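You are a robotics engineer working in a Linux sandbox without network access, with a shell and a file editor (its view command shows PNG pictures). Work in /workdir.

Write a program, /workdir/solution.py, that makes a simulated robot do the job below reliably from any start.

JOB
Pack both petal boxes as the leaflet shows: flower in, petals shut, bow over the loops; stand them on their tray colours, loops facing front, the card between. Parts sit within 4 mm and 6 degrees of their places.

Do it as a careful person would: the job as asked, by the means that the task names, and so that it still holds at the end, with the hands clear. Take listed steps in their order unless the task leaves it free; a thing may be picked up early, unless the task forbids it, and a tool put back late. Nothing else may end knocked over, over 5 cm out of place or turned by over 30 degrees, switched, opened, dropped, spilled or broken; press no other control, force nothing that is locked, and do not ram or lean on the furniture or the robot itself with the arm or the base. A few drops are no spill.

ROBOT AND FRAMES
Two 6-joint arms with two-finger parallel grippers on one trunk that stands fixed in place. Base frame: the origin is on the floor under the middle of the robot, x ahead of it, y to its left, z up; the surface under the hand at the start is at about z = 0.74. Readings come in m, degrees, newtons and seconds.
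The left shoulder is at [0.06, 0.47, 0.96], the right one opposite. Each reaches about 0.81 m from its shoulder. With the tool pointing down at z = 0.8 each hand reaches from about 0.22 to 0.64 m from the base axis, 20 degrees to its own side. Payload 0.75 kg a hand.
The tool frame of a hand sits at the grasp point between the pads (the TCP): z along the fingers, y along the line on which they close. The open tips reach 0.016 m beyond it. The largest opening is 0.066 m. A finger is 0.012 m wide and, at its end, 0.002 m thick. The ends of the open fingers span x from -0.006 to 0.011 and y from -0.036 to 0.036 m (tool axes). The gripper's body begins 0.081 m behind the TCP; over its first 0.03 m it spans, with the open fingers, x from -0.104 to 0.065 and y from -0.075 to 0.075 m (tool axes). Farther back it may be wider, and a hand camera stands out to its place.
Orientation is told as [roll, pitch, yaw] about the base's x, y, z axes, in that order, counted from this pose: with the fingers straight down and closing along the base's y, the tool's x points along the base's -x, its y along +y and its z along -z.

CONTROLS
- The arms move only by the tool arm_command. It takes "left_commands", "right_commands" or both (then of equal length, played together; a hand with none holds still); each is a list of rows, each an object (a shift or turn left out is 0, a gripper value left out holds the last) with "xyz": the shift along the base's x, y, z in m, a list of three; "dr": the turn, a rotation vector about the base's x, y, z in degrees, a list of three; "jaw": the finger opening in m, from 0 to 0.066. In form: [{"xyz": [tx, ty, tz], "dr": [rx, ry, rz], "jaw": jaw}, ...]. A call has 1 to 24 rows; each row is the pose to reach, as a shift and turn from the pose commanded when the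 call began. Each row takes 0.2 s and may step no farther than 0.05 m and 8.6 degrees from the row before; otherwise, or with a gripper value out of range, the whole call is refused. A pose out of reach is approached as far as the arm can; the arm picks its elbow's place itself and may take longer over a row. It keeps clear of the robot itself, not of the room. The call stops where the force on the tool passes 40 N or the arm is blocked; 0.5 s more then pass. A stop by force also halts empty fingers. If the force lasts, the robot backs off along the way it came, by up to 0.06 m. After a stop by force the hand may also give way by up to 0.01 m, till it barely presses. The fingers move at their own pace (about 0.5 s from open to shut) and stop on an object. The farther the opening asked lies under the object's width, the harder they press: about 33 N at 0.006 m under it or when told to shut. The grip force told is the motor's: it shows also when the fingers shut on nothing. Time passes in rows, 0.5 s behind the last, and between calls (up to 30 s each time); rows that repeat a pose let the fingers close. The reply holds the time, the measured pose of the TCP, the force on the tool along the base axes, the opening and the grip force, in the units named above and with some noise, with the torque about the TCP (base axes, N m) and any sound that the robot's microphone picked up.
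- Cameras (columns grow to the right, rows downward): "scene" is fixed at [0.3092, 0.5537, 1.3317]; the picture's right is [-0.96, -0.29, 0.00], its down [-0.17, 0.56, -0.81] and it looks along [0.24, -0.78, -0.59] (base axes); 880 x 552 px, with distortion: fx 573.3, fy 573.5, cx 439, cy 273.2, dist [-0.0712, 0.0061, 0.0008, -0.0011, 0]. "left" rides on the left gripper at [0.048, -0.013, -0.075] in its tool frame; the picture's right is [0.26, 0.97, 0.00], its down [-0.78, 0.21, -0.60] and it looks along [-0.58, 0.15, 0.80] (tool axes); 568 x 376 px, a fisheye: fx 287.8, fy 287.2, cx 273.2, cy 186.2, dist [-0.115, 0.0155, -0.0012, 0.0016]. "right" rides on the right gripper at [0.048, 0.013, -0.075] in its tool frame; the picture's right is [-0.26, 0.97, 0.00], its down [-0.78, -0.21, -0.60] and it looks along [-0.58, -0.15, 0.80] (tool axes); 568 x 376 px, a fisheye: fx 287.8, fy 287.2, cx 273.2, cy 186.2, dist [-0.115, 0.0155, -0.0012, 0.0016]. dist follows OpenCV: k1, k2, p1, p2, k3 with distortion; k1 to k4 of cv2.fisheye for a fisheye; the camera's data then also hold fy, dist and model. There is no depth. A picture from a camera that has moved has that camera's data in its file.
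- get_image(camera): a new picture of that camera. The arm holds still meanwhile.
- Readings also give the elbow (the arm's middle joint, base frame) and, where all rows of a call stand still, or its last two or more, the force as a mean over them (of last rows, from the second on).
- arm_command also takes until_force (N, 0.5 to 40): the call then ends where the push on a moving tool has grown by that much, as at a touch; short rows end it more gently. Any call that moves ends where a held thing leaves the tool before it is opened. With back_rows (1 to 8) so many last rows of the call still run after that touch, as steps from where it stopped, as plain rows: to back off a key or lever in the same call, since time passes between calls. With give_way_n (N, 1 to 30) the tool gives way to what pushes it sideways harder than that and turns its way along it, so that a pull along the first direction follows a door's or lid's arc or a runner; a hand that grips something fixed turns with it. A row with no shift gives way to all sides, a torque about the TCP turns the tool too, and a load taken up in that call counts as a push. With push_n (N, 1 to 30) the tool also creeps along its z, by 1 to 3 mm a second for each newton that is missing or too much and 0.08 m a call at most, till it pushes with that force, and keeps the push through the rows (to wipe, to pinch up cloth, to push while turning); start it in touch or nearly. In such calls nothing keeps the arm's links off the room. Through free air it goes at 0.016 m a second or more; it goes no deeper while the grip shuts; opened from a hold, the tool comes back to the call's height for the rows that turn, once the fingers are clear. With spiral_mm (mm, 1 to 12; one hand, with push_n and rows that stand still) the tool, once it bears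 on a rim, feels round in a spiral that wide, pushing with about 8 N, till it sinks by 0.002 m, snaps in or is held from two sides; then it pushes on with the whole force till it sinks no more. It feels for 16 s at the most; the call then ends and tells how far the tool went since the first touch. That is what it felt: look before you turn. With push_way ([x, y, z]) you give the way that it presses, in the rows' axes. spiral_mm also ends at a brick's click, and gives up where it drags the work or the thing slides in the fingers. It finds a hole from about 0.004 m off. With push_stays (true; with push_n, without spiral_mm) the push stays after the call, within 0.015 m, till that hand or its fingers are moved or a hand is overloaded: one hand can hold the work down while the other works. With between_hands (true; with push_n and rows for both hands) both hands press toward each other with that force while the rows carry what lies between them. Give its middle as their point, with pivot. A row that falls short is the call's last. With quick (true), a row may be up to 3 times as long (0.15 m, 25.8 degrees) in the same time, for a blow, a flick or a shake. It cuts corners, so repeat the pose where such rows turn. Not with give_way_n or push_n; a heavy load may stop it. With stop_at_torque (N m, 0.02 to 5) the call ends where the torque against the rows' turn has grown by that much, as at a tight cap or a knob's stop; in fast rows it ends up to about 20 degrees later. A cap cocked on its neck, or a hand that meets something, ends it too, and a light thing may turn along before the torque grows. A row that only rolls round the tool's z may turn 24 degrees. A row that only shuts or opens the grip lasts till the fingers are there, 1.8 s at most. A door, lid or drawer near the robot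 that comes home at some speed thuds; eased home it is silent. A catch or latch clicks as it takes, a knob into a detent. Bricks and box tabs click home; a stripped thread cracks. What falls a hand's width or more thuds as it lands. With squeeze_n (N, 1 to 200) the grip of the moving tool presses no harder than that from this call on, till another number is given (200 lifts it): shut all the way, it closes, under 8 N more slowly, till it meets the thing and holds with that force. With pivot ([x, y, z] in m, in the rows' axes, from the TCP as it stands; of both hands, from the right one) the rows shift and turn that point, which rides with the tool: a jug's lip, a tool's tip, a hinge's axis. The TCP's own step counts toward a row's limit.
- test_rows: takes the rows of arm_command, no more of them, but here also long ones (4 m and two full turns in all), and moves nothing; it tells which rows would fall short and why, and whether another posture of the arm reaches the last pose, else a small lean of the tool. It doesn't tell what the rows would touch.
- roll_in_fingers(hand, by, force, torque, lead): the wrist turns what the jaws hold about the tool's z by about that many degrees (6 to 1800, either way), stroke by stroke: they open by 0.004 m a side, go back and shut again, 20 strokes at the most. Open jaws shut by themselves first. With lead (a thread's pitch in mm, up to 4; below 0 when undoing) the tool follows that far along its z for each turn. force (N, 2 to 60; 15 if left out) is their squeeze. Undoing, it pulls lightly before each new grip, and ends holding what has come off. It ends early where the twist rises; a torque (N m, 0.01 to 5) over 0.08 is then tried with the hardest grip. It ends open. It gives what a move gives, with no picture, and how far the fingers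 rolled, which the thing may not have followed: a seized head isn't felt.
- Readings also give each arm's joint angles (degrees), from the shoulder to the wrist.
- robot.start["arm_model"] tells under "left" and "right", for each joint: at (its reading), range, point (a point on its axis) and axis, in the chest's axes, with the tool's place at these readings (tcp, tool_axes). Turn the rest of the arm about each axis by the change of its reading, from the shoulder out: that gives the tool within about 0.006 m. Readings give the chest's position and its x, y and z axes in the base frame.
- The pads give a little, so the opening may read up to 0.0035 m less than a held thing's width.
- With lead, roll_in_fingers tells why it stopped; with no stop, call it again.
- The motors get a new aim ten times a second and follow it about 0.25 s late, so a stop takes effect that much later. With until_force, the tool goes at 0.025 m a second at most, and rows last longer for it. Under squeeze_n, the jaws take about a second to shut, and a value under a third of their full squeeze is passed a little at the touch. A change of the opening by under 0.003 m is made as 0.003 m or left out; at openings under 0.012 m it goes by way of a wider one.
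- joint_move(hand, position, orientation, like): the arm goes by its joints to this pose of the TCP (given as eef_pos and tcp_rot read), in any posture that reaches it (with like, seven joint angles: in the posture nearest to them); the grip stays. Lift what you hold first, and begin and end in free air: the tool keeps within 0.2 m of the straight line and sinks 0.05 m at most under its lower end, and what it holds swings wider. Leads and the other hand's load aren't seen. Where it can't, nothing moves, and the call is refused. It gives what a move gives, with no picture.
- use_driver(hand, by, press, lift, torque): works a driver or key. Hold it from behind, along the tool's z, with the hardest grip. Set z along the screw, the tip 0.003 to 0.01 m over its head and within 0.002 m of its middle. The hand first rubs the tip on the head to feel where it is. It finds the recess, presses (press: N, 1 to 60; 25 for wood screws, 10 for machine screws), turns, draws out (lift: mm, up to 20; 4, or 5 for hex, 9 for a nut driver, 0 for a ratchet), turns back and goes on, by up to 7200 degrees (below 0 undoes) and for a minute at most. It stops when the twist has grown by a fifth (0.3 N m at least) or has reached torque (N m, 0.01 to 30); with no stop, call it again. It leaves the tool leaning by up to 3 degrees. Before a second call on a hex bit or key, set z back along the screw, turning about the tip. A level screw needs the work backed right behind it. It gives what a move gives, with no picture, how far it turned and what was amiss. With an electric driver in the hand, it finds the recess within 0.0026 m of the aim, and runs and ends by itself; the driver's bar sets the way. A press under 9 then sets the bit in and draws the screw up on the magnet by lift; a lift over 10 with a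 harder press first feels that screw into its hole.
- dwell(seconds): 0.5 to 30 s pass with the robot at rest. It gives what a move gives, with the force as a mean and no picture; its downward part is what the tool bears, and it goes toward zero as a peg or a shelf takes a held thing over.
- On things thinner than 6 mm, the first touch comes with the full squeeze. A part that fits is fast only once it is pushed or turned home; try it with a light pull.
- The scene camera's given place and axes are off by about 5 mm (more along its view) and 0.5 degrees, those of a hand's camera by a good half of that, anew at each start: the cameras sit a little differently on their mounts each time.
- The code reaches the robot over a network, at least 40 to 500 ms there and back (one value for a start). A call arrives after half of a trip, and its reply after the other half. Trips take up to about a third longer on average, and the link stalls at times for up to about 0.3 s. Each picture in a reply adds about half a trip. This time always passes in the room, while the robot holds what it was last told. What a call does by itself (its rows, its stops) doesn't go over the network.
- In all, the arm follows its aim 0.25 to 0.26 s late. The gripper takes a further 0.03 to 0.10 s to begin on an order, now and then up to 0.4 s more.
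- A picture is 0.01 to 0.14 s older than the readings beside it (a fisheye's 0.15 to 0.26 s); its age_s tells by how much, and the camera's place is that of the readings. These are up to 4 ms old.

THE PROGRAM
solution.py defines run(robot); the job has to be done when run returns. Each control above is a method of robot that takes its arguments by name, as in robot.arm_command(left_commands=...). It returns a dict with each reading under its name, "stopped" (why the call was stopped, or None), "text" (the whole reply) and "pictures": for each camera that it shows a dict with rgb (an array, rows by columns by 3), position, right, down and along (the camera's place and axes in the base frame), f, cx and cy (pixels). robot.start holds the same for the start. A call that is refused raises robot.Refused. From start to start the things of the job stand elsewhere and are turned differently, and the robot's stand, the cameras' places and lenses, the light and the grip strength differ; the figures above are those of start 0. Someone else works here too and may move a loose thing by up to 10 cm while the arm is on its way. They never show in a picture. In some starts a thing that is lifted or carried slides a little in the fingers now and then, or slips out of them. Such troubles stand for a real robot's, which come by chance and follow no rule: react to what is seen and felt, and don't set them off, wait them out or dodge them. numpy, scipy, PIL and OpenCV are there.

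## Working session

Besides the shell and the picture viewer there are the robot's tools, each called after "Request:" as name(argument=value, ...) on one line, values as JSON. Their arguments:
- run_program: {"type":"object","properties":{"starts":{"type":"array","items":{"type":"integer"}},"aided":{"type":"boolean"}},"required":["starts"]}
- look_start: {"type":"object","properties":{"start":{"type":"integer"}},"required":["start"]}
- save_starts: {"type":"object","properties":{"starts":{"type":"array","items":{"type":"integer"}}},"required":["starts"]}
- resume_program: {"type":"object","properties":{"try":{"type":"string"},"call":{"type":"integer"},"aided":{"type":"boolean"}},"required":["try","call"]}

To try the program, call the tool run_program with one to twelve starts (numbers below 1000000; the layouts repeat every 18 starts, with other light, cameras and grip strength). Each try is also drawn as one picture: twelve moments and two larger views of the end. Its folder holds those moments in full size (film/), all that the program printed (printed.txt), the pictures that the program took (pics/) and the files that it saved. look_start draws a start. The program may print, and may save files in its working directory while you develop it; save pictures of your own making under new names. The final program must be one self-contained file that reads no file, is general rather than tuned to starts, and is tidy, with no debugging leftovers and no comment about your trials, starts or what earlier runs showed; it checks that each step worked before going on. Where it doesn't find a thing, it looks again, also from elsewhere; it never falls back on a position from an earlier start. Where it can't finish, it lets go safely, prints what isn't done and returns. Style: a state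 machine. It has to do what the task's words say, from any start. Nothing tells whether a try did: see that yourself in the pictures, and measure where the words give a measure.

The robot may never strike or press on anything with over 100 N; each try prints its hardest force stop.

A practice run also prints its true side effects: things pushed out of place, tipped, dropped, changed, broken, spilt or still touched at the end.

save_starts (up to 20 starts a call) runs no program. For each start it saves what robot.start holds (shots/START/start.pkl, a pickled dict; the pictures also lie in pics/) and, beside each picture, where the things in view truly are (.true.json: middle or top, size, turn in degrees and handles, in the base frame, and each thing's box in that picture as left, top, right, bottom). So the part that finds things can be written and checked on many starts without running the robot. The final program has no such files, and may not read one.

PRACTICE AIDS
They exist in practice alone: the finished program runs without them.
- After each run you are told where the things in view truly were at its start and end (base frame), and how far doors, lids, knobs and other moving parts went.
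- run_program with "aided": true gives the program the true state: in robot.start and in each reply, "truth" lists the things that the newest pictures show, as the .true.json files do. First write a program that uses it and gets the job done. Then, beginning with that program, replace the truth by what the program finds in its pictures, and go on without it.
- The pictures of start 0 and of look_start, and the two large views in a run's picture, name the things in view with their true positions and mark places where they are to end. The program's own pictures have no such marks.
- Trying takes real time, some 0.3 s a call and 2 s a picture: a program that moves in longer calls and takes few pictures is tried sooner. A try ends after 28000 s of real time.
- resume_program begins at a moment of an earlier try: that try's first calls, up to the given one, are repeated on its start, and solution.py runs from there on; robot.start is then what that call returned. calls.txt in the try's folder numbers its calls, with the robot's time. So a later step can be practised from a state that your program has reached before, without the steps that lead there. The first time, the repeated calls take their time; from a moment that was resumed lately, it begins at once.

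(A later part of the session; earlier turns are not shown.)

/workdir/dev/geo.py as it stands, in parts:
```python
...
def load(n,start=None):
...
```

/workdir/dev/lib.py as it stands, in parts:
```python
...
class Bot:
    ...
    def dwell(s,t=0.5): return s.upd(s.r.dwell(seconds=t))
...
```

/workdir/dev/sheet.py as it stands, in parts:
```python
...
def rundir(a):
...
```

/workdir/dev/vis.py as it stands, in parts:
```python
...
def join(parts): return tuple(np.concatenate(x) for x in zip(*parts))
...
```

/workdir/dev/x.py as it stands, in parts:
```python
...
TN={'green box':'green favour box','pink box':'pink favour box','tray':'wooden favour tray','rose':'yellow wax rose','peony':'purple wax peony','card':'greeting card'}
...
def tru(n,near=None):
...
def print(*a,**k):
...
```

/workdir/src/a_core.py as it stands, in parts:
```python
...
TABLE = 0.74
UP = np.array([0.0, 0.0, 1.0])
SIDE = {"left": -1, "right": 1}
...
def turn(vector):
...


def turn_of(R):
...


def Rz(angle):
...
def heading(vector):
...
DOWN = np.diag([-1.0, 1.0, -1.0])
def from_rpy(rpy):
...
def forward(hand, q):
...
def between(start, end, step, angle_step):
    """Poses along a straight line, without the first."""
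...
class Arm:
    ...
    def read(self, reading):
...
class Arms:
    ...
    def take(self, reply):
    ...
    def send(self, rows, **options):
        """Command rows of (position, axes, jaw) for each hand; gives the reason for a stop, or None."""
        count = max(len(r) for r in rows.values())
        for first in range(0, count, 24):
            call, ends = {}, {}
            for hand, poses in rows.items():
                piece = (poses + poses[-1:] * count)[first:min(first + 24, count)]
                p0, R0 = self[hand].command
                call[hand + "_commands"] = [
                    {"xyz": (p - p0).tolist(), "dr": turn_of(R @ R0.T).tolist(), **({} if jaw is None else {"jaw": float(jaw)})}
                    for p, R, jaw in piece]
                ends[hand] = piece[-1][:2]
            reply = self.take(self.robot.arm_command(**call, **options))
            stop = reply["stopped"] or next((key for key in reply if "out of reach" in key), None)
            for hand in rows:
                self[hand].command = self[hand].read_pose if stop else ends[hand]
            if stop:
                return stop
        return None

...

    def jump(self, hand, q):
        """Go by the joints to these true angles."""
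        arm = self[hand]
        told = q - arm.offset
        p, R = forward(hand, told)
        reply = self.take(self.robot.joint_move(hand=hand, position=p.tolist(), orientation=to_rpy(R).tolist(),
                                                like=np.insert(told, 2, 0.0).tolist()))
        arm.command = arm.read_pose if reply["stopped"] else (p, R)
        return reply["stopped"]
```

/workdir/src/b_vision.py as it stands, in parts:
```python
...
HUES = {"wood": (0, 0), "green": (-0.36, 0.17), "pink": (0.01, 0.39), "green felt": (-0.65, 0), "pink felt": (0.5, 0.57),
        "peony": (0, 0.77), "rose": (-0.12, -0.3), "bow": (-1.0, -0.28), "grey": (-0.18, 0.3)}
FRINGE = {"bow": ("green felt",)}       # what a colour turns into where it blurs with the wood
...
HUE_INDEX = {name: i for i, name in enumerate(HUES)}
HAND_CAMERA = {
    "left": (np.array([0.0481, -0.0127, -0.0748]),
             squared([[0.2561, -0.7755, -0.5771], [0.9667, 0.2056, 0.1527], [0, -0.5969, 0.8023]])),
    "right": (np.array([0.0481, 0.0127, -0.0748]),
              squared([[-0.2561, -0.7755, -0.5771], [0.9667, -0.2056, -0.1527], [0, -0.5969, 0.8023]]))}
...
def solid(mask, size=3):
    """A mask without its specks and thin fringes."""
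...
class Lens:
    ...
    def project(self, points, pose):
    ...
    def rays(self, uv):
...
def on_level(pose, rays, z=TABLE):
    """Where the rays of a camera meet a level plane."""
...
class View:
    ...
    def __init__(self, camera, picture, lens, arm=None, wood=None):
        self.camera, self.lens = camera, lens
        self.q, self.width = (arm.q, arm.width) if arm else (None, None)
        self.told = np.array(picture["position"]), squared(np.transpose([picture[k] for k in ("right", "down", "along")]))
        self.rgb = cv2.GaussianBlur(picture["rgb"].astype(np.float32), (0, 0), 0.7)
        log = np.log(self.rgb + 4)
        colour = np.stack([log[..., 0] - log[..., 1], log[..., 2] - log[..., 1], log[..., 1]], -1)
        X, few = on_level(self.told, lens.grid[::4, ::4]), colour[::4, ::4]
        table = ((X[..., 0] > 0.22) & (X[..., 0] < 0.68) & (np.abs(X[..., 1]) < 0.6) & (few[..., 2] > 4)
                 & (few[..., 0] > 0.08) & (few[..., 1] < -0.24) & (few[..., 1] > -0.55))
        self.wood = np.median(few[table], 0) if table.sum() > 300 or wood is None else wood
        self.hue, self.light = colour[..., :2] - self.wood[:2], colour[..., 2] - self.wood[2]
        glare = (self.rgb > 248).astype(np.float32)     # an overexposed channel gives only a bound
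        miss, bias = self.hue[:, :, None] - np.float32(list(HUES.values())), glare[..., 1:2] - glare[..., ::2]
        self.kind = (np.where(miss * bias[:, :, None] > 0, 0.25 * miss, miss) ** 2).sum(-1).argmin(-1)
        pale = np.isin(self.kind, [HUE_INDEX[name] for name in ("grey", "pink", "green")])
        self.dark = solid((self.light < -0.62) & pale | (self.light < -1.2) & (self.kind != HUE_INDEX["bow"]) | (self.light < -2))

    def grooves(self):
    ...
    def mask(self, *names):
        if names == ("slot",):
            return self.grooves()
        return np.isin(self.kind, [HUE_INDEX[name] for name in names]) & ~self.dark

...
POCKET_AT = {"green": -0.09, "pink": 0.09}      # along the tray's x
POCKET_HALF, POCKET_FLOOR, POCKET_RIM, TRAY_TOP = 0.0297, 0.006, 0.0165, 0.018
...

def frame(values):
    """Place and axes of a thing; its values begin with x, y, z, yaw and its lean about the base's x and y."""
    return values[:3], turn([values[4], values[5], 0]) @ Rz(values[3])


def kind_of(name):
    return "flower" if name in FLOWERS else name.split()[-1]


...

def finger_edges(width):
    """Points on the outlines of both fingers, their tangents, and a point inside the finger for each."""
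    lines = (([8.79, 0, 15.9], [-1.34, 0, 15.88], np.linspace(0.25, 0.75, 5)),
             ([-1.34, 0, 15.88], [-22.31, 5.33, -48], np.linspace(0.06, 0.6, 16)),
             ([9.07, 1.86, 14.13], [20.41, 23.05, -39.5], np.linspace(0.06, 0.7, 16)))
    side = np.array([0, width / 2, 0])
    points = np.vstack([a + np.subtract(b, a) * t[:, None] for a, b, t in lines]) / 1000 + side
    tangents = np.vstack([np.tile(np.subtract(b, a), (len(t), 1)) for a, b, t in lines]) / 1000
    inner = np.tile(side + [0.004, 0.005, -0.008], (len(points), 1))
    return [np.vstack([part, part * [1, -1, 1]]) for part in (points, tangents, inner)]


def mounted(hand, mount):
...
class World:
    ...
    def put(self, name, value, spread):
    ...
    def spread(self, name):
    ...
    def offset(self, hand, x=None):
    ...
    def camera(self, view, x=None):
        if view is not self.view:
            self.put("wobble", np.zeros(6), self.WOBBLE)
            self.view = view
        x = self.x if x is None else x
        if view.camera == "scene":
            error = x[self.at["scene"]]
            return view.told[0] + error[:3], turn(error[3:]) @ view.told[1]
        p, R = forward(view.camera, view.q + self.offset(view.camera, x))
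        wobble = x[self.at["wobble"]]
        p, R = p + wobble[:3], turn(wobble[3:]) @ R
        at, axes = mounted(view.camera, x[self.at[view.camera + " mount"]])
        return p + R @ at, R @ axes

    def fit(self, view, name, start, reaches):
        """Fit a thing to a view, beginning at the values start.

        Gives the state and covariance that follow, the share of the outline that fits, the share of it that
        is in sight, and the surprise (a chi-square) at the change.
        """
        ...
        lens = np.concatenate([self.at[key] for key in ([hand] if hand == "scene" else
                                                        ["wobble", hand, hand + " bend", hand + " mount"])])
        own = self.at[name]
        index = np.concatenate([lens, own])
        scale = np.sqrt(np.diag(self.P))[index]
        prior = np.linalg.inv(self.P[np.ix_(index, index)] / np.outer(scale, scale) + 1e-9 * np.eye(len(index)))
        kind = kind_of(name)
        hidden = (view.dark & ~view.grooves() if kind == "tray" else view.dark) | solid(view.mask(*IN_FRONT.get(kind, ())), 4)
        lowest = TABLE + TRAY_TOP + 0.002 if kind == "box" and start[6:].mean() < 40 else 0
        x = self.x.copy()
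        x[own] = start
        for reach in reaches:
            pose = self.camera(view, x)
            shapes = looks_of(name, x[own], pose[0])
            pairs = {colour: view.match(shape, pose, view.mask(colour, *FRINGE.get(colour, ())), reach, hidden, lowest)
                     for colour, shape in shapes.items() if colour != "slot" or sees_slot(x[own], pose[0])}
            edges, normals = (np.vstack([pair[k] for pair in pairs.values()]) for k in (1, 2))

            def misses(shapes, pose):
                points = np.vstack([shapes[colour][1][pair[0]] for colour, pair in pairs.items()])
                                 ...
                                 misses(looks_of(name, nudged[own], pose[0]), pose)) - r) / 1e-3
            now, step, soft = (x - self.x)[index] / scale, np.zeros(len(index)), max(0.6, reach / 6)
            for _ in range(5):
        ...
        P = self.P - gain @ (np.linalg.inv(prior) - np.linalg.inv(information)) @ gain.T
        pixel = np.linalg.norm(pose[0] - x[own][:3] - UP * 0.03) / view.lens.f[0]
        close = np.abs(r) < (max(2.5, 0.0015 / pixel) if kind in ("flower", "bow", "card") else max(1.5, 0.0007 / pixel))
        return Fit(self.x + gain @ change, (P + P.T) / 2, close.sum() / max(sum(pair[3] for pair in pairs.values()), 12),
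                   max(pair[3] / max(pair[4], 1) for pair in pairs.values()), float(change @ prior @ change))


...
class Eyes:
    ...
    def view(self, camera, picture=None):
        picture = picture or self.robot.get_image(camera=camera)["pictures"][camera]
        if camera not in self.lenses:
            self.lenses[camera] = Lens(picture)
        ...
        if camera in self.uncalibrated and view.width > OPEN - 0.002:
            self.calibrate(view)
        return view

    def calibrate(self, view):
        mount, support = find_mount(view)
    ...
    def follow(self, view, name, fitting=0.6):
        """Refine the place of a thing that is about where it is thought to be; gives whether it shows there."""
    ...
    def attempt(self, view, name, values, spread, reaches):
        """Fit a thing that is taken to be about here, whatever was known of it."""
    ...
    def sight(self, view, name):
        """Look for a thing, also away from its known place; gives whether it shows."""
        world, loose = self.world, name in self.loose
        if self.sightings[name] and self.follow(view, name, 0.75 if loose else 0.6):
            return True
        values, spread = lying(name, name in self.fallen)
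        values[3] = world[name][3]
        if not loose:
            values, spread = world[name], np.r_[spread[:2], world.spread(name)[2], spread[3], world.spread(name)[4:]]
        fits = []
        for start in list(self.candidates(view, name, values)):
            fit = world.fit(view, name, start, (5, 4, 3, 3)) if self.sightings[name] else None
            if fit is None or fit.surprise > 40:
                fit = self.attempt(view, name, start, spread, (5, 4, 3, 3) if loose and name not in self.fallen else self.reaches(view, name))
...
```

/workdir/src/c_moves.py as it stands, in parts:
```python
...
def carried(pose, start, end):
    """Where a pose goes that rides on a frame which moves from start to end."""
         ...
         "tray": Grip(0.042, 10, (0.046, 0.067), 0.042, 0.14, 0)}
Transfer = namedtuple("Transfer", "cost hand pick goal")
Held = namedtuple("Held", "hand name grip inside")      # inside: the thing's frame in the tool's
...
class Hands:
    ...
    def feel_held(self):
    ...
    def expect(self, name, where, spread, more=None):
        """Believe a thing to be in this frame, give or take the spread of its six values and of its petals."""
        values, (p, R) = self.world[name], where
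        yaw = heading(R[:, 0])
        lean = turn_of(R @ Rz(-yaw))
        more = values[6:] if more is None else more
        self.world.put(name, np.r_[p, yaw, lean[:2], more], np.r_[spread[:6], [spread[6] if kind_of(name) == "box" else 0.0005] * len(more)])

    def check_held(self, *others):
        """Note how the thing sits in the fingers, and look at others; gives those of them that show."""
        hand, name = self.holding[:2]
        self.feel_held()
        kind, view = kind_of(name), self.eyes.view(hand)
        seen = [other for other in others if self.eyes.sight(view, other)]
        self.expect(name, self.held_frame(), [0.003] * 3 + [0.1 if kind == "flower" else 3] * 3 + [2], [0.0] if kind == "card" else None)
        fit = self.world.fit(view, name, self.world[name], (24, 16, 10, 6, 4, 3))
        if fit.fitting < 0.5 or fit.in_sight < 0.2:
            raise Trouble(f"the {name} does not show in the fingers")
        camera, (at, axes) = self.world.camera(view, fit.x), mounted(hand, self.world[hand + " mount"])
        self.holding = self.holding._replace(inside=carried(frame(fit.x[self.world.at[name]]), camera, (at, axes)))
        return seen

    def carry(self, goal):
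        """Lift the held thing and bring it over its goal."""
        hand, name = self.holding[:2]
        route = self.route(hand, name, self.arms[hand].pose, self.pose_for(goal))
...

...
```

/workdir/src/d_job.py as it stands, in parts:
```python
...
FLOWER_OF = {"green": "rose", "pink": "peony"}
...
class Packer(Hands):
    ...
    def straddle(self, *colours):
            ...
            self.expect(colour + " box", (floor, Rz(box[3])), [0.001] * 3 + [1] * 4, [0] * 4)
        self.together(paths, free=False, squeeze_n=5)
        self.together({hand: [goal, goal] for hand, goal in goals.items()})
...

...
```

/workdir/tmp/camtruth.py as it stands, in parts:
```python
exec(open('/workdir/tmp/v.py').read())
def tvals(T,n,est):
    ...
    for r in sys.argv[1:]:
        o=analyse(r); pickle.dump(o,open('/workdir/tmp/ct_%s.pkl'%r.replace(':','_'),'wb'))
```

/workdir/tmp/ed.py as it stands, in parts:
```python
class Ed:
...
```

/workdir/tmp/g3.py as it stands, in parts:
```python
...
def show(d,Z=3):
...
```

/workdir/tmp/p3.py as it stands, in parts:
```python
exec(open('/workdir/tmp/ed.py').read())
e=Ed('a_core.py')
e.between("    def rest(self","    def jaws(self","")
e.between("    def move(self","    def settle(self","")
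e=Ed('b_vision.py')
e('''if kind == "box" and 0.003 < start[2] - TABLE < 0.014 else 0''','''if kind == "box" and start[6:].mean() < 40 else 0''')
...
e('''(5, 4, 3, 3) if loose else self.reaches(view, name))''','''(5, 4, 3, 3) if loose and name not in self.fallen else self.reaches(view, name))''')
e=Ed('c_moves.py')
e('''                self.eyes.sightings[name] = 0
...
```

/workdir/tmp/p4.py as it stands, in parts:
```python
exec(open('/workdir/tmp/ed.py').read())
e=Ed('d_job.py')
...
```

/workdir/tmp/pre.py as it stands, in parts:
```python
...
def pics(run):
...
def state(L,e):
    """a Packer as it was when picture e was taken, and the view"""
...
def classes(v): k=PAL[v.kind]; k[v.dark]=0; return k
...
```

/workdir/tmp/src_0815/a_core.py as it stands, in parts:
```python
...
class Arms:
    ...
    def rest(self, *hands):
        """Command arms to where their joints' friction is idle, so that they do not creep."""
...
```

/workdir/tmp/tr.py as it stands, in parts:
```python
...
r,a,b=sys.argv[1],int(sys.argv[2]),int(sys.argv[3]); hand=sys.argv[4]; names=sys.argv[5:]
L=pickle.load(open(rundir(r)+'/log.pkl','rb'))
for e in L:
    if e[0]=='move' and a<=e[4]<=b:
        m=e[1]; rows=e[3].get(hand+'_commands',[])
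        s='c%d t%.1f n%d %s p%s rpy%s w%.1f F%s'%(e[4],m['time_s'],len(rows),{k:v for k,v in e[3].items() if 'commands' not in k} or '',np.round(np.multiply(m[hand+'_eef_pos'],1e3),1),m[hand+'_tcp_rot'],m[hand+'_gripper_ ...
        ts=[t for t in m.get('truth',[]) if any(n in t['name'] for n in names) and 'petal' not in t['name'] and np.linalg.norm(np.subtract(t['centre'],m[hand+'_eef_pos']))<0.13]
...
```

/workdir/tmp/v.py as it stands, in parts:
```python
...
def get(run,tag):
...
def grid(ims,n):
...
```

```bash
cd /workdir; cat > tmp/a3.py <<'E'
exec(open('/workdir/tmp/v.py').read())
for r in ['49:122','49:113','49:114','49:115','49:116','49:112']:
    L=pickle.load(open(rundir(r)+'/log.pkl','rb')); O={o['tag']:o for o in pickle.load(open('/workdir/tmp/ct_%s.pkl'%r.replace(':','_'),'rb'))}
    rows=[]; last=None; ages=[]; dts=[]; sett=[]
    for e in L:
        if e[0]=='move':
            if last is not None and prev=='move' and e[2]=='arm_command' and 'squeeze_n' not in e[3]:
                n=max(len(v) for k,v in e[3].items() if 'commands' in k); dts.append(e[1]['time_s']-last[1]['time_s']-0.2*n-0.5)
            last=e
        elif e[0]=='pic' and e[2] in O and prev=='move' and e[1]+'_commands' in last[3]:
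            o=O[e[2]]; c=last[3][e[1]+'_commands']; step=(np.array(c[-1].get('xyz',[0,0,0]))-(np.array(c[-2].get('xyz',[0,0,0])) if len(c)>1 else 0))*1e3
            rows.append((o['hand'],step,o['dp'])); ages.append(e[3]['age_s'])
            R=from_rpy(e[4][e[1]+'_tcp_rot']); sett.append((np.array(e[3]['position'])-(np.array(e[4][e[1]+'_eef_pos'])+R@HAND_CAMERA[e[1]][0]))*1e3)
        prev=e[0]
    S=np.array([a[1] for a in rows]); D=np.array([a[2] for a in rows]); S2=np.array(sett)
    for h in SIDE:
        m=np.array([a[0]==h for a in rows]); D[m]-=D[m].mean(0); S[m]-=S[m].mean(0); S2[m]-=S2[m].mean(0)
    k=(S*D).sum()/(S*S).sum()
    print(r,'n',len(S),'age %.2f..%.2f'%(min(ages),max(ages)),'gap %.2f'%np.percentile(dts,20),'slope %.3f'%k,'rms',D.std(0),'->',(D-k*S).std(0),'settle slope %.3f'%((S*S2).sum()/(S*S).sum()),S2.std(0))
print([k for k in e[3]] if e[0]=='pic' else '')
E
python3 tmp/a3.py
```

```text
49:122 n 59 age 0.20..0.26 gap 0.00 slope 0.214 rms [1.76 2.01 3.15] -> [1.27 1.63 1.77] settle slope 0.008 [0.25 0.24 0.22]
49:113 n 62 age 0.18..0.23 gap 0.00 slope 0.138 rms [1.29 1.61 2.6 ] -> [1.29 1.39 1.72] settle slope 0.010 [0.19 0.16 0.24]
49:114 n 49 age 0.19..0.25 gap 0.50 slope -0.016 rms [1.98 2.72 1.13] -> [1.97 2.73 1.08] settle slope 0.020 [0.22 0.2  0.46]
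49:115 n 44 age 0.19..0.23 gap 0.20 slope -0.008 rms [0.92 1.39 1.42] -> [0.92 1.39 1.41] settle slope 0.015 [0.19 0.28 0.34]
49:116 n 62 age 0.16..0.25 gap 0.10 slope 0.036 rms [0.98 1.06 1.56] -> [0.94 1.01 1.5 ] settle slope 0.015 [0.2 0.2 0.3]
49:112 n 29 age 0.17..0.21 gap 0.20 slope -0.034 rms [1.6  1.87 1.81] -> [1.6  1.87 1.7 ] settle slope 0.021 [0.14 0.17 0.41]
['position', 'right', 'down', 'along', 'f', 'cx', 'cy', 'fy', 'dist', 'model', 'age_s', 'rgb']
```

```bash
cd /workdir; python3 - <<'E'
import pickle,numpy as np
np.set_printoptions(precision=1,suppress=True,linewidth=200)
for o in pickle.load(open('/workdir/tmp/ct_49_114.pkl','rb')):
    if o['hand']=='right': print(o['tag'][:9],np.round(o['q']).astype(int),len(o['names']),'dp',o['dp'],'dr',o['dr'],'off',o['off'],'est',o['est'])
print(o['mount'][:3]*1e3)
E
grep -A14 'RESHUT  -> CARD' runs/049_start114/notes.txt | cut -c1-200; python3 tmp/tr.py 49:114 286 300 right greeting
```

```text
c14 surve [60 10 86  0 85 45] 1 dp [-4.2  6.4  1.9] dr [-3.3  1.3  5.3] off [ 0.7  0.2  0.2 -3.3  0.9 -4.3] est [0. 0. 0. 0. 0. 0.]
c16 surve [ 43   8  89   8  67 -13] 3 dp [ 3.2 -2.2  0.4] dr [ 0.6 -0.2  0.1] off [ 0.4  0.5 -0.4 -2.7  1.2 -4.9] est [ 0.1  0.5 -0.3 -3.1  0.9 -4.9]
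c18 surve [22 25 64  3 91 43] 2 dp [ 2.2 -3.4 -0.6] dr [ 0.1 -0.2  0.2] off [ 0.8  0.4 -0.4 -3.   1.3 -4.3] est [ 0.4  0.5 -0.4 -3.2  1.1 -4.5]
c20 surve [ 13  23  67   3  89 -87] 1 dp [ 0.1 -5.1  4.6] dr [0.3 0.5 0.2] off [ 0.9  0.9 -0.3 -2.6  1.1 -4.1] est [ 0.5  0.3 -0.4 -3.1  1.3 -4.2]
c36 look [ 41  40  68  16  79 -32] 3 dp [-2.  -2.8  0.7] dr [0.1 0.2 0.7] off [ 0.5  0.9 -1.4 -2.9  1.9 -4.7] est [ 0.6  0.2 -0.3 -3.1  1.6 -4.1]
c46 look [ 11  11 117  17  60 -37] 3 dp [-3.  -5.3  0.2] dr [ 0.1 -0.3  0.5] off [ 1.3  1.  -1.5 -3.2  2.1 -3.7] est [ 0.5  0.2 -0.3 -3.1  1.6 -4.1]
c75 look [ 31  43  65   7  62 -17] 2 dp [-0.3 -5.4  1.1] dr [-0.3  0.4  0.2] off [ 1.   0.5 -0.8 -3.4  1.2 -3.7] est [ 0.5  0.2 -0.3 -3.1  1.7 -4.1]
c83 look [ 55  21 102   0  45  16] 2 dp [-1.5 -1.3  1. ] dr [0.1 0.2 0.4] off [ 0.4  0.6 -0.6 -3.1  1.2 -4.7] est [ 0.5  0.3 -0.3 -3.1  1.5 -4.2]
c134 look [ 11  10 118  17  60 -37] 2 dp [-2.8 -4.9  1.4] dr [0.3 0.  0.4] off [ 1.   1.  -1.2 -2.7  1.8 -4.2] est [ 0.5  0.2 -0.4 -3.1  1.7 -4.2]
c149 look [ 42  50  46  13  95 -43] 2 dp [-0.2 -1.9 -0.7] dr [-0.1 -0.2  0.4] off [ 0.7  0.7 -1.5 -3.2  2.2 -4.3] est [ 0.5  0.2 -0.4 -3.   1.6 -4.1]
c151 look [ 18  20 110   3  49  -7] 1 dp [-0.2 -3.2  1.4] dr [ 0.2 -0.   0.5] off [ 0.8  0.5 -0.6 -2.8  1.7 -4.4] est [ 0.5  0.1 -0.3 -3.1  1.7 -4.1]
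c157 chec [53 30 88  3 60 28] 3 dp [-1.5 -2.9  1.6] dr [-0.2 -0.3  0.6] off [ 0.6  1.  -1.6 -3.1  2.4 -4.6] est [ 0.5  0.1 -0.3 -3.1  1.7 -4.1]
c166 look [53 30 88  3 60 27] 2 dp [-0.9 -1.9  1.7] dr [-0.1 -0.2  0.5] off [ 0.5  0.6 -1.1 -3.1  2.  -4.6] est [ 0.5  0.  -0.3 -3.1  1.7 -4.1]
c168 look [ 53  26  88   3  64 148] 1 dp [-1.6 -2.   1. ] dr [-0.1 -0.   0.4] off [ 0.4  0.6 -1.  -3.   1.9 -4.6] est [ 0.5  0.1 -0.3 -3.1  1.7 -4.1]
c173 look [ 52  26  90   5  60 147] 1 dp [-1.  -2.6  2.5] dr [-0.2  0.1  1.1] off [ 0.5  0.8 -1.2 -3.   2.  -5.3] est [ 0.5  0.  -0.3 -3.1  1.7 -4.1]
c178 look [ 52  26  91   5  58 146] 1 dp [-0.6 -2.6  2. ] dr [-0.2 -0.1  1. ] off [ 0.5  0.7 -0.9 -2.9  1.8 -5.2] est [ 0.4  0.1 -0.3 -3.1  1.7 -4.1]
c180 look [ 53  28  88   3  63 148] 1 dp [-0.8 -2.5  2.6] dr [-0.  -0.   1.1] off [ 0.5  0.7 -0.9 -3.1  1.7 -5.2] est [ 0.4  0.  -0.3 -3.1  1.8 -4.1]
c194 side [ 54  36  92   3  51 155] 1 dp [-2.1 -2.8  2.9] dr [ 0.1 -0.3  1.1] off [ 0.4  0.7 -0.9 -3.   1.4 -5.3] est [ 0.4  0.  -0.3 -3.1  1.8 -4.1]
c218 look [20 38 78  3 63 29] 1 dp [-1.  -4.8  1.7] dr [ 0.5  0.1 -0.2] off [ 0.8  0.5 -0.8 -2.7  1.5 -3.8] est [ 0.5  0.1 -0.3 -3.1  1.7 -4.1]
c225 chec [ 56  33  79   3  66 -25] 1 dp [-0.5 -2.5  0.8] dr [-0.3  0.3  0.5] off [ 0.6  0.3 -0.5 -3.3  1.3 -4.3] est [ 0.5  0.1 -0.3 -3.1  1.7 -4.1]
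c268 look [53 29 87  5 64 56] 1 dp [-0.3 -4.1  1.2] dr [0.1 0.7 1.1] off [ 0.9  0.6 -0.7 -3.6  1.4 -4.5] est [ 0.5  0.1 -0.2 -3.1  1.8 -4.1]
c270 look [53 28 87  3 63 59] 2 dp [-0.9 -3.   2.1] dr [0.2 0.3 0.6] off [ 0.7  0.6 -0.6 -3.2  1.4 -4.4] est [ 0.5  0.1 -0.2 -3.1  1.8 -4.1]
c299 chec [ 57  38  77   6  52 -30] 1 dp [ 0.3 -2.5  0.7] dr [-0.3  0.1  0.9] off [ 0.7  0.4 -0.6 -3.4  1.5 -4.5] est [ 0.4  0.1 -0.3 -3.1  1.8 -4.1]
c347 chec [ 55  32  96  36  30 124] 1 dp [-0.9  2.5  1.3] dr [-0.   0.4  0.3] off [ 0.2  0.1 -0.1 -3.4  1.9 -4.4] est [ 0.4  0.1 -0.2 -3.   1.7 -4.1]
c349 chec [ 53  29  99  38  29 122] 1 dp [ 1.2 -2.1 -1.3] dr [ 0.  -0.1  0.7] off [ 0.6  0.1 -0.5 -3.2  1.7 -4.4] est [ 0.4  0.1 -0.2 -3.   1.7 -4.1]
[-0.   2.3  0.8]
== call 285 t 601 real 788 RESHUT  -> CARD
  c288 r card: fit 77 sight 100 sur 0 [ 621.7 -280.9  748.1   81.8    0.    -0.     0. ] true [ 622 -273  773] yaw -97.0 tilt 0.0 
  c295 r tray: fit 69 sight 100 sur 0 [331.3  -1.6 740.  -90.1  -0.   -0. ] true [331   2 749] yaw -89.0 tilt 0.0 
  c295 r card: fit 62 sight 54 sur 1 [347.6  -4.9 781.2  88.6  -1.4  -1.5   0. ] true [349  -1 798] yaw -90.0 tilt 4.0 
  c297 r tray: fit 51 sight 100 sur 1 [331.1  -1.5 740.  -89.9  -0.   -0. ] true [331   2 749] yaw -89.0 tilt 0.0 
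  c297 r card: fit 67 sight 56 sur 0 [347.7  10.5 781.6  89.3  -1.1  -2.    0. ] true [348  13 797] yaw -90.0 tilt 4.0 
  c299 r tray: fit 79 sight 100 sur 0 [331.4  -1.4 740.  -90.1  -0.   -0. ] true [331   2 749] yaw -89.0 tilt 0.0 
  c299 r card: fit 68 sight 57 sur 0 [350.  -12.1 784.5  89.4  -0.8  -1.8   0. ] true [349 -10 800] yaw -90.0 tilt 4.0 
  c308 r tray: fit 57 sight 100 sur 1 [331.3  -1.7 740.  -90.   -0.   -0. ] true [331   1 749] yaw -89.0 tilt 0.0 
  c308 r card: fit 67 sight 55 sur 0 [347.    5.3 785.3  89.7  -1.   -1.8  -0. ] true [347   8 802] yaw -90.0 tilt 4.0 
!! CARD: the card does not go into its slot
== call 308 t 643 real 854 CARD  -> RECOVER
== call 317 t 664 real 881 RECOVER  -> SURVEY
== call 326 t 685 real 913 SURVEY  -> CLEAR
== call 326 t 685 real 913 CLEAR  -> FETCH_TRAY
c286 t605.3 n0  p[334.1 -84.3 868.8] rpy[3.2, 1.4, -12.8] w65.8 F[0.2, -0.1, -3.5]
c287 t610.0 n19  p[ 620.2 -285.9  872.3] rpy[-3.6, -14.0, 77.1] w65.8 F[1.0, -0.5, 1.9] | [ 622 -273  773] y-97 t0
c289 t612.8 n5 {'squeeze_n': 10} p[ 622.5 -274.5  829.5] rpy[-3.3, -13.6, 77.1] w45.0 F[-9.5, -2.9, 1.3] | [ 622 -273  773] y-97 t0
c290 t614.6 n4  p[ 625.3 -271.7  801.3] rpy[-3.1, -13.5, 76.6] w23.9 F[-11.7, -3.6, 0.5] | [ 622 -273  773] y-97 t0
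c291 t616.8 n1 {'squeeze_n': 10} p[ 626.3 -270.6  801.1] rpy[-3.3, -13.5, 76.6] w0.3 F[-6.9, -1.7, 2.3] | [ 626 -274  773] y-98 t4
c292 t619.2 n6  p[ 626.3 -270.7  867.2] rpy[-3.2, -13.7, 76.8] w0.3 F[0.2, -0.9, -3.0] | [ 626 -274  839] y-98 t4
c293 t623.7 n17  p[326.4   7.9 865.3] rpy[-1.6, -13.0, 84.7] w0.3 F[-5.4, -8.2, 0.5] | [331   2 831] y-89 t4
c294 t625.4 n3  p[344.9   4.9 832.6] rpy[-1.6, -12.4, 83.8] w0.3 F[-5.2, -8.4, 0.8] | [349  -1 798] y-90 t4
c296 t627.6 n2  p[343.2  19.  831.9] rpy[-1.6, -12.9, 84.1] w0.3 F[-5.4, -8.2, 0.9] | [347  13 797] y-90 t4
c298 t629.8 n2  p[345.3  -3.4 835. ] rpy[-1.6, -13.2, 83.9] w0.3 F[6.3, 9.3, -3.3] | [349  -9 801] y-90 t4
c300 t632.0 n2  p[327.9   6.5 817.7] rpy[0.3, -13.4, 83.8] w0.3 F[0.2, -0.2, 2.6] | [331   1 783] y-89 t2
```

```bash
cd /workdir; grep -A12 'RESHUT  -> CARD' runs/049_start116/notes.txt | cut -c1-160; grep -A10 'RESHUT  -> CARD' runs/049_start115/notes.txt | cut -c1-160; cat > tmp/a1.py <<'E'
exec(open('/workdir/tmp/v.py').read())
ims=[]
for r in ('49:114','49:115','49:116'):
    L,P=pics(r); E=[e for e in P if e[6][5] and e[6][5][1]=='card'][:2]
    for e in E[:1]:
        p,v=state(L,e); a=e[3]['rgb'][...,::-1]; ims+=[cv2.resize(x[10:310,200:400],None,fx=1.5,fy=1.5,interpolation=cv2.INTER_CUBIC) for x in (a,classes(v))]
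grid(ims,6)
E
python3 tmp/a1.py
```

```text
== call 347 t 626 real 880 RESHUT  -> CARD
  c350 r card: fit 77 sight 100 sur 1 [ 519.6 -279.   748.2  -77.2    0.     0.     0. ] true [ 520 -277  773] yaw -76.0 tilt 0.0 
  c357 r tray: fit 74 sight 100 sur 0 [345.   -3.4 740.  -96.4  -0.    0. ] true [344  -3 749] yaw -96.0 tilt 0.0 
  c357 r card: fit 86 sight 63 sur 1 [359.9  -4.3 780.2 -97.1   0.6  -1.    0. ] true [359  -5 805] yaw -97.0 tilt 1.0 
  c359 r tray: fit 65 sight 100 sur 0 [344.7  -4.  740.  -96.3  -0.    0. ] true [344  -3 749] yaw -96.0 tilt 0.0 
  c359 r card: fit 89 sight 60 sur 0 [358.    9.9 781.9 -96.1   1.8  -1.2   0. ] true [357   8 806] yaw -96.0 tilt 0.0 
  c361 r tray: fit 92 sight 100 sur 1 [345.1  -4.9 740.  -96.5   0.    0. ] true [344  -3 749] yaw -96.0 tilt 0.0 
  c361 r card: fit 86 sight 61 sur 0 [356.9 -12.5 781.3 -96.9   1.3  -1.   -0. ] true [357 -15 806] yaw -97.0 tilt 1.0 
  c370 r tray: fit 73 sight 100 sur 2 [344.9  -4.6 740.  -96.4   0.    0. ] true [344  -3 749] yaw -96.0 tilt 0.0 
  c370 r card: fit 71 sight 69 sur 1 [359.1   1.1 781.1 -97.1   0.8  -1.7  -0. ] true [360  -1 807] yaw -97.0 tilt 7.0 
!! CARD: the card does not go into its slot
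== call 370 t 660 real 943 CARD  -> RECOVER
== call 379 t 679 real 971 RECOVER  -> SURVEY
== call 256 t 479 real 684 RESHUT  -> CARD
  c259 r card: fit 84 sight 100 sur 0 [ 492.3 -291.9  748.3   67.     0.1    0.     0. ] true [ 491 -292  773] yaw -113.0 tilt 0.0 
  c266 r tray: fit 71 sight 100 sur 0 [332.9  -2.1 740.  -91.3   0.   -0. ] true [332  -2 749] yaw -91.0 tilt 0.0 
  c266 r card: fit 76 sight 63 sur 0 [347.4  -2.8 781.8  88.   -0.   -1.1   0. ] true [347  -4 806] yaw -92.0 tilt 0.0 
  c268 r tray: fit 64 sight 100 sur 0 [332.8  -2.  740.  -91.3  -0.   -0. ] true [332  -2 749] yaw -91.0 tilt 0.0 
  c268 r card: fit 73 sight 63 sur 0 [346.6  11.2 781.8  88.6   0.7  -1.3   0. ] true [347   9 804] yaw -91.0 tilt 0.0 
  c270 r tray: fit 68 sight 100 sur 0 [332.9  -1.8 740.  -91.3  -0.    0. ] true [332  -2 749] yaw -91.0 tilt 0.0 
  c270 r card: fit 84 sight 63 sur 0 [347.6 -12.5 781.1  88.1   1.4  -1.2   0. ] true [346 -16 804] yaw -92.0 tilt 0.0 
  c272 r tray: fit 65 sight 96 sur 0 [332.8  -2.  740.  -91.4  -0.   -0. ] true [332  -2 749] yaw -91.0 tilt 0.0 
  c272 r card: fit 73 sight 63 sur 0 [347.2   6.1 780.9  88.6   1.5  -1.2  -0. ] true [347   4 805] yaw -91.0 tilt 0.0 
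!! CARD: the card does not go into its slot
```

View /workdir/tmp/s.png

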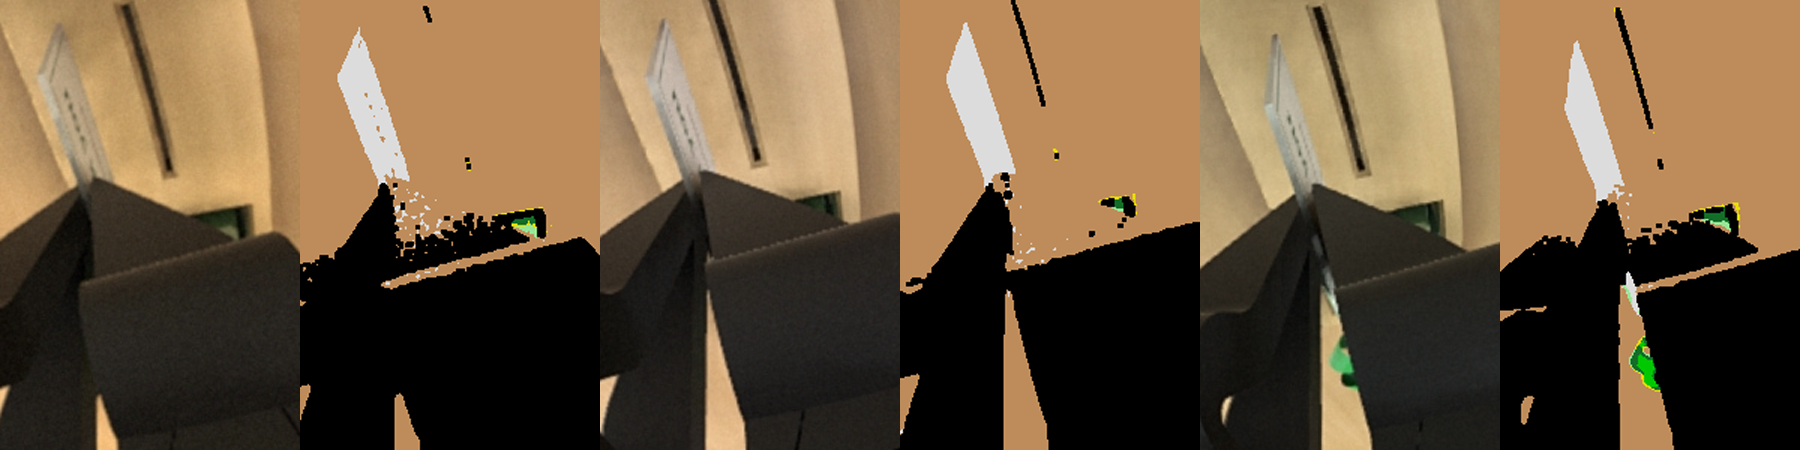

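```bash
cd /workdir; cat > tmp/a4.py <<'E'
exec(open('/workdir/tmp/v.py').read())
import re
for r in sys.argv[1:]:
    L=pickle.load(open(rundir(r)+'/log.pkl','rb')); marks=[(int(m.group(1)),m.group(2),m.group(3)) for m in re.finditer(r'== call (\d+) t \d+ real \d+ (\w+) (\w*)',open(rundir(r)+'/notes.txt').read())]
    for (a,_,_),(b,s,c) in zip(marks,marks[1:]):
        if s!='SINK': continue
        hand='left' if c=='green' else 'right'; T={}; out=[]; first=None
        for e in L:
            if e[0]=='pic': T.update(e[5])
            if e[0]=='move':
                T.update({t['name']:t for t in e[1].get('truth',[])})
                if a<e[4]<=b:
                    t=T[TN['tray']]; pk=np.array(t['centre'])+Rz(t['yaw'])@[POCKET_AT[c],0,-0.009]; h=np.array(e[1][hand+'_eef_pos']); 
                    if e[1][hand+'_gripper_width']>0.01: continue
                    first=h if first is None else first
                    f=lambda v:'(%.0f,%.0f,%.0f)'%tuple(np.multiply(v,1e3))
                    out.append('h%s b%s f%s F%.0f'%(f(h-first),f(T[c+' favour box']['centre']-pk),f(T[TN[FLOWER_OF[c]]]['centre']-pk),e[1][hand+'_wrist_force'][2]))
        print(r,c,' | '.join(out[1:]), 'end f',f(T[TN[FLOWER_OF[c]]]['centre']-pk),'b',f(T[c+' favour box']['centre']-pk))
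E
python3 tmp/a4.py 49:113 49:114 49:115 49:116 49:122
```

```text
49:113 green h(1,2,-71) b(0,-1,16) f(0,-1,31) F3 | h(2,0,-86) b(1,-1,8) f(1,-2,23) F13 end f (-2,-3,22) b (-2,-2,6)
49:113 pink h(-2,-2,-82) b(2,-1,16) f(-0,-0,27) F2 | h(1,0,-95) b(2,1,9) f(1,3,19) F19 | h(1,0,-14) b(2,1,9) f(1,3,19) F-2 | h(-1,-1,-90) b(2,1,9) f(1,3,19) F5 | h(-0,1,-95) b(2,1,9) f(3,5,19) F20 end f (-4,2,17) b (-6,-2,6)
49:114 green h(-0,-0,-71) b(1,1,16) f(-1,2,31) F3 | h(-0,-0,-85) b(-0,0,8) f(-1,0,23) F11 end f (2,8,22) b (2,7,6)
49:114 pink h(2,1,-76) b(0,-1,16) f(1,-3,27) F2 | h(4,3,-92) b(0,-0,9) f(2,-2,20) F10 | h(4,2,-10) b(0,-0,9) f(2,-3,20) F-4 | h(3,1,-86) b(0,-0,9) f(2,-3,20) F2 | h(5,3,-92) b(0,-0,9) f(2,-3,20) F15 end f (4,7,17) b (0,6,6)
49:115 green h(1,-0,-68) b(-1,1,16) f(0,1,32) F3 | h(1,-0,-84) b(-1,-1,8) f(0,-1,23) F11 end f (0,0,22) b (-1,0,6)
49:115 pink h(0,-2,-79) b(2,-1,16) f(2,-1,27) F2 | h(2,1,-94) b(2,-0,9) f(4,3,19) F12 end f (-4,2,17) b (-2,-1,6)
49:116 green h(1,-0,-71) b(-2,0,17) f(-4,0,32) F2 | h(2,-1,-87) b(-2,-1,8) f(-3,-1,23) F13 end f (-0,2,22) b (-0,-1,6)
49:116 pink h(1,4,-78) b(2,-0,16) f(2,1,27) F3 | h(2,5,-94) b(2,1,9) f(3,3,20) F15 end f (-3,3,17) b (-1,-0,6)
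49:122 green h(-1,1,-70) b(1,0,16) f(2,0,31) F2 | h(1,-2,-85) b(1,0,8) f(4,-2,23) F14 end f (1,1,22) b (-1,1,6)
49:122 pink h(-3,-0,-80) b(-0,-0,16) f(-2,-0,26) F3 | h(-1,2,-94) b(1,-0,9) f(-1,1,19) F19 | h(1,2,-12) b(1,-0,9) f(-1,1,19) F-3 | h(-2,-0,-92) b(1,-0,9) f(-1,1,20) F2 | h(-0,1,-94) b(1,-0,8) f(-0,3,19) F21 end f (-1,3,17) b (-1,1,6)
```

```bash
cd /workdir; cp -r src tmp/src_0930; cat > tmp/a1.py <<'E'
exec(open('/workdir/tmp/v.py').read())
on_work_area=lambda p:0.15<p[0]<0.72 and -0.5<p[1]<0.62
for r in ['49:112','49:113','49:114','49:115','49:116','49:122','42:108','42:109','42:110']:
    L,P=pics(r); K={'scene':[[],[]],'left':[[],[]]}
    for e in P[:30]:
        if e[1]=='right': continue
        p,v=state(L,e); pose=p.world.camera(v); t=tru(e[5],'rose',np.zeros(3))
        n,lab,st,mid=cv2.connectedComponentsWithStats(solid(v.mask('rose'),2).astype(np.uint8))
        for i in range(1,n):
            if st[i,4]<60: continue
            X=on_level(pose,v.lens.rays(mid[i]),TABLE+0.02)
            if t and np.linalg.norm(X[:2]-t['centre'][:2])<0.03: K[e[1]][0].append(v.hue[lab==i])
            elif X[1]>0.44 and 0.26<X[0]<0.33 and X[1]<0.65: K[e[1]][1].append(v.hue[lab==i])
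    for c in K:
        print(r,c,*[('rose','knob')[j]+str(np.percentile(np.vstack(K[c][j]),[10,50,90],axis=0).T.ravel()) for j in (0,1) if K[c][j]])
E
python3 tmp/a1.py
```

```text
49:112 scene rose[-0.17 -0.14 -0.06 -0.5  -0.27 -0.13] knob[-0.    0.09  0.28 -1.34 -0.66 -0.21]
49:112 left rose[-0.15 -0.13 -0.1  -0.33 -0.21 -0.12] knob[-0.01  0.07  0.22 -0.91 -0.7  -0.29]
49:113 scene rose[-0.16 -0.14 -0.08 -0.48 -0.25 -0.13]
49:113 left rose[-0.16 -0.14 -0.12 -0.43 -0.26 -0.15]
49:114 scene rose[-0.15 -0.13 -0.09 -0.43 -0.26 -0.12] knob[-0.04  0.08  0.24 -1.05 -0.55 -0.15]
49:114 left rose[-0.16 -0.12 -0.07 -0.59 -0.29 -0.14] knob[-0.01  0.14  0.32 -1.6  -0.79 -0.23]
49:115 scene rose[-0.14 -0.11 -0.03 -0.46 -0.28 -0.14]
49:115 left rose[-0.16 -0.14 -0.1  -0.45 -0.25 -0.13]
49:116 scene rose[-0.16 -0.14 -0.09 -0.46 -0.26 -0.1 ] knob[-0.    0.08  0.21 -1.15 -0.69 -0.23]
49:116 left rose[-0.17 -0.14 -0.1  -0.51 -0.27 -0.14] knob[-0.    0.08  0.24 -1.05 -0.7  -0.24]
49:122 scene rose[-0.18 -0.14 -0.08 -0.42 -0.24 -0.11]
49:122 left rose[-0.15 -0.13 -0.09 -0.48 -0.28 -0.16]
42:108 scene rose[-0.15 -0.13 -0.07 -0.45 -0.25 -0.11] knob[-0.01  0.1   0.28 -1.4  -0.64 -0.21]
42:108 left rose[-0.14 -0.12 -0.07 -0.45 -0.26 -0.13] knob[-0.01  0.09  0.27 -1.19 -0.69 -0.23]
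42:109 scene rose[-0.14 -0.13 -0.1  -0.42 -0.27 -0.11]
42:109 left rose[-0.15 -0.13 -0.09 -0.43 -0.25 -0.14]
42:110 scene rose[-0.15 -0.11 -0.03 -0.46 -0.29 -0.14]
42:110 left rose[-0.15 -0.12 -0.08 -0.47 -0.26 -0.13] knob[ 0.    0.08  0.28 -1.34 -0.58 -0.19]
```

```bash
cd /workdir; cat > tmp/e1.py <<'E'
exec(open('/workdir/tmp/ed.py').read())
e=Ed('a_core.py')
e('''    def jump(self, hand, q):''','''    def rest(self):
        """A hand's picture is older than the readings, so the arm has to have been still for a while."""
        self.take(self.robot.dwell(seconds=0.5))

    def jump(self, hand, q):''')
e=Ed('b_vision.py')
e('''"grey": (-0.18, 0.3)}''','''"grey": (-0.18, 0.3), "brass": (0.14, -0.36)}''')
e('''        pale = np.isin(self.kind, [HUE_INDEX[name] for name in ("grey", "pink", "green")])
        self.dark = solid((self.light < -0.62) & pale | (self.light < -1.2) & (self.kind != HUE_INDEX["bow"]) | (self.light < -2))
''','''        self.dark = solid((self.light < -0.62) & self.shows("grey", "pink", "green")
                          | (self.light < -1.2) & ~self.shows("bow", "peony") | (self.light < -2))
        self.in_hand = False        # whether places are told in the hand's own frame, with z up along the fingers

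    def shows(self, *names):
        return np.isin(self.kind, [HUE_INDEX[name] for name in names])

    def hide_fingers(self, pose):
        """The fingers mirror the wood's colour."""
        image = np.zeros(self.dark.shape, np.uint8)
        for side in (-1, 1):
            corners = self.lens.project((FINGER + [0, self.width / 2, 0]) * [1, side, 1], pose)
            cv2.fillConvexPoly(image, cv2.convexHull(np.round(corners).astype(np.int32)), 1)
        self.dark |= (image > 0) & self.shows("wood", "brass")
''')
e('''        if names == ("slot",):
            return self.grooves()
        return np.isin(self.kind, [HUE_INDEX[name] for name in names]) & ~self.dark''','''        return self.grooves() if names == ("slot",) else self.shows(*names) & ~self.dark''')
e('''def finger_edges(width):''','''# The corners of a finger's end in the tool frame, with y counted from its pad.
FINGER = np.array([[8.79, 0, 15.9], [-1.34, 0, 15.88], [-22.31, 5.33, -48], [9.07, 1.86, 14.13], [20.41, 23.05, -39.5]]) / 1000


def finger_edges(width):''')
e('''    lines = (([8.79, 0, 15.9], [-1.34, 0, 15.88], np.linspace(0.25, 0.75, 5)),
             ([-1.34, 0, 15.88], [-22.31, 5.33, -48], np.linspace(0.06, 0.6, 16)),
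             ([9.07, 1.86, 14.13], [20.41, 23.05, -39.5], np.linspace(0.06, 0.7, 16)))
    side = np.array([0, width / 2, 0])
    points = np.vstack([a + np.subtract(b, a) * t[:, None] for a, b, t in lines]) / 1000 + side
    tangents = np.vstack([np.tile(np.subtract(b, a), (len(t), 1)) for a, b, t in lines]) / 1000
''','''    lines = ((*FINGER[0:2], np.linspace(0.25, 0.75, 5)), (*FINGER[1:3], np.linspace(0.06, 0.6, 16)),
             (*FINGER[3:5], np.linspace(0.06, 0.7, 16)))
    side = np.array([0, width / 2, 0])
    points = np.vstack([a + (b - a) * t[:, None] for a, b, t in lines]) + side
    tangents = np.vstack([np.tile(b - a, (len(t), 1)) for a, b, t in lines])
''')
e('''def kind_of(name):''','''def values_of(p, R):
    axis = np.cross(UP, R[:, 2])
    lean = axis / (np.linalg.norm(axis) + 1e-12) * np.degrees(np.arccos(np.clip(R[2, 2], -1, 1)))
    return np.r_[p, heading(turn(-lean) @ R[:, 0]), lean[:2]]


def kind_of(name):''')
e('''        p, R = forward(view.camera, view.q + self.offset(view.camera, x))
        wobble = x[self.at["wobble"]]
        p, R = p + wobble[:3], turn(wobble[3:]) @ R
        at, axes = mounted(view.camera, x[self.at[view.camera + " mount"]])
        return p + R @ at, R @ axes
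''','''        at, axes = mounted(view.camera, x[self.at[view.camera + " mount"]])
        if view.in_hand:
            return DOWN @ at, DOWN @ axes
        p, R = forward(view.camera, view.q + self.offset(view.camera, x))
        wobble = x[self.at["wobble"]]
        p, R = p + wobble[:3], turn(wobble[3:]) @ R
        return p + R @ at, R @ axes
''')
e('''        lowest = TABLE + TRAY_TOP + 0.002 if kind == "box" and start[6:].mean() < 40 else 0
        x = self.x.copy()
        x[own] = start
        for reach in reaches:
            pose = self.camera(view, x)
''','''        lowest = TABLE + TRAY_TOP + 0.002 if kind == "box" and start[6:].mean() < 40 and not view.in_hand else -np.inf
        x = self.x.copy()
        x[own] = start
        pixel = np.linalg.norm(self.camera(view)[0] - start[:3] - UP * 0.02) / view.lens.f[0]
        rough = ROUGH.get(kind, 0) / pixel
        for reach in np.maximum(reaches, int(2.5 * rough)):
            pose = self.camera(view, x)
''')
e('''max(0.6, reach / 6)''','''max(0.6, reach / 6, rough)''')
e('''        pixel = np.linalg.norm(pose[0] - x[own][:3] - UP * 0.03) / view.lens.f[0]
        close = np.abs(r) < (max(2.5, 0.0015 / pixel) if kind in ("flower", "bow", "card") else max(1.5, 0.0007 / pixel))
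''','''        close = np.abs(r) < (max(2.5, 0.0015 / pixel, 2 * rough) if kind in ("flower", "bow", "card") else max(1.5, 0.0007 / pixel))
''')
e('''

def frame(values):''','''
ROUGH = {"flower": 0.0012}      # by how much a kind of thing differs from its shape


def frame(values):''')
e('''        picture = picture or self.robot.get_image(camera=camera)["pictures"][camera]
''','''        if picture is None:
            if camera in SIDE:
                self.arms.rest()
            picture = self.robot.get_image(camera=camera)["pictures"][camera]
''')
e('''            self.calibrate(view)
        return view''','''            self.calibrate(view)
        if camera in SIDE:
            view.hide_fingers(mounted(camera, self.world[camera + " mount"]))
        return view''')
e('''        if self.sightings[name] and self.follow(view, name, 0.75 if loose else 0.6):
            return True
''','''        if self.sightings[name] and self.follow(view, name, 0.75 if loose else 0.6):
            return True
''')
e('''            values, spread = world[name], np.r_[spread[:2], world.spread(name)[2], spread[3], world.spread(name)[4:]]
''','''            values, spread = world[name], np.maximum(spread, world.spread(name))
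''')
e('''            if fit is None or fit.surprise > 40:''','''            if fit is None or fit.surprise > 40 or fit.fitting < 0.7:''')
e=Ed('c_moves.py')
e('''        values, (p, R) = self.world[name], where
        yaw = heading(R[:, 0])
        lean = turn_of(R @ Rz(-yaw))
        more = values[6:] if more is None else more
        self.world.put(name, np.r_[p, yaw, lean[:2], more], np.r_[spread[:6], [spread[6] if kind_of(name) == "box" else 0.0005] * len(more)])
''','''        more = self.world[name][6:] if more is None else more
        self.world.put(name, np.r_[values_of(*where), more],
                       np.r_[spread[:6], [spread[6] if kind_of(name) == "box" else 0.0005] * len(more)])
''')
e.between('''    def check_held(self, *others):''','''    def carry(self, goal):''','''    def check_held(self, *others):
        """Look how the thing sits in the fingers, and at others; gives whether all of them show."""
        hand, name, _, (p, R) = self.holding
        self.feel_held()
        kind, view = kind_of(name), self.eyes.view(hand)
        seen = [self.eyes.sight(view, other) for other in others]
        view.in_hand = True
        values = np.r_[values_of(DOWN @ p, DOWN @ R), [0] if kind == "card" else self.world[name][6:]]
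        values[[1, 3, 4]] = 0, 90 * np.round(values[3] / 90), 0
        fit = self.eyes.attempt(view, name, values, np.array(IN_HAND[kind]), (24, 16, 10, 6, 4, 3))
        if fit.fitting < 0.5 or fit.in_sight < 0.2:
            return False
        self.holding = self.holding._replace(inside=carried(frame(fit.x[self.world.at[name]]), self.world.camera(view, fit.x),
                                                            mounted(hand, self.world[hand + " mount"])))
        return all(seen)

''')
e('''Transfer = namedtuple(''','''# How far a thing's values may be off in the hand: the fingers centre and square it, but it may slide between them.
IN_HAND = {"flower": [0.004, 0.0015, 0.004, 0.1, 0.1, 0.1], "bow": [0.004, 0.0007, 0.004, 2, 1.5, 4],
           "box": [0.003, 0.001, 0.003, 2, 1.5, 3, 2, 2, 2, 2], "card": [0.005, 0.0003, 0.005, 0.5, 0.5, 4, 0.0001]}
Transfer = namedtuple(''')
E
python3 tmp/e1.py; cat tmp/ed.py; grep -n "check_held" src/*.py
```

```text
class Ed:
    def __init__(s,fn): s.fn='/workdir/src/'+fn; s.s=open(s.fn).read()
    def __call__(s,a,b):
        assert s.s.count(a)==1,(s.s.count(a),a)
        s.s=s.s.replace(a,b); open(s.fn,'w').write(s.s)
    def between(s,a,b,new):
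        i=s.s.index(a); j=s.s.index(b,i+1) if b else len(s.s)
        s.s=s.s[:i]+new+s.s[j:]; open(s.fn,'w').write(s.s)
src/c_moves.py:302:    def check_held(self, *others):
src/d_job.py:276:            self.check_held(box)
src/d_job.py:457:            if self.check_held(box) and self.slide_in(nearest(goals(), transfer.goal), 0.033, 0.002, 0.004):
src/d_job.py:480:            self.check_held()
src/d_job.py:503:            if self.check_held("tray") and self.slide_in(goal(), 0.016, 0, 0.002):
```

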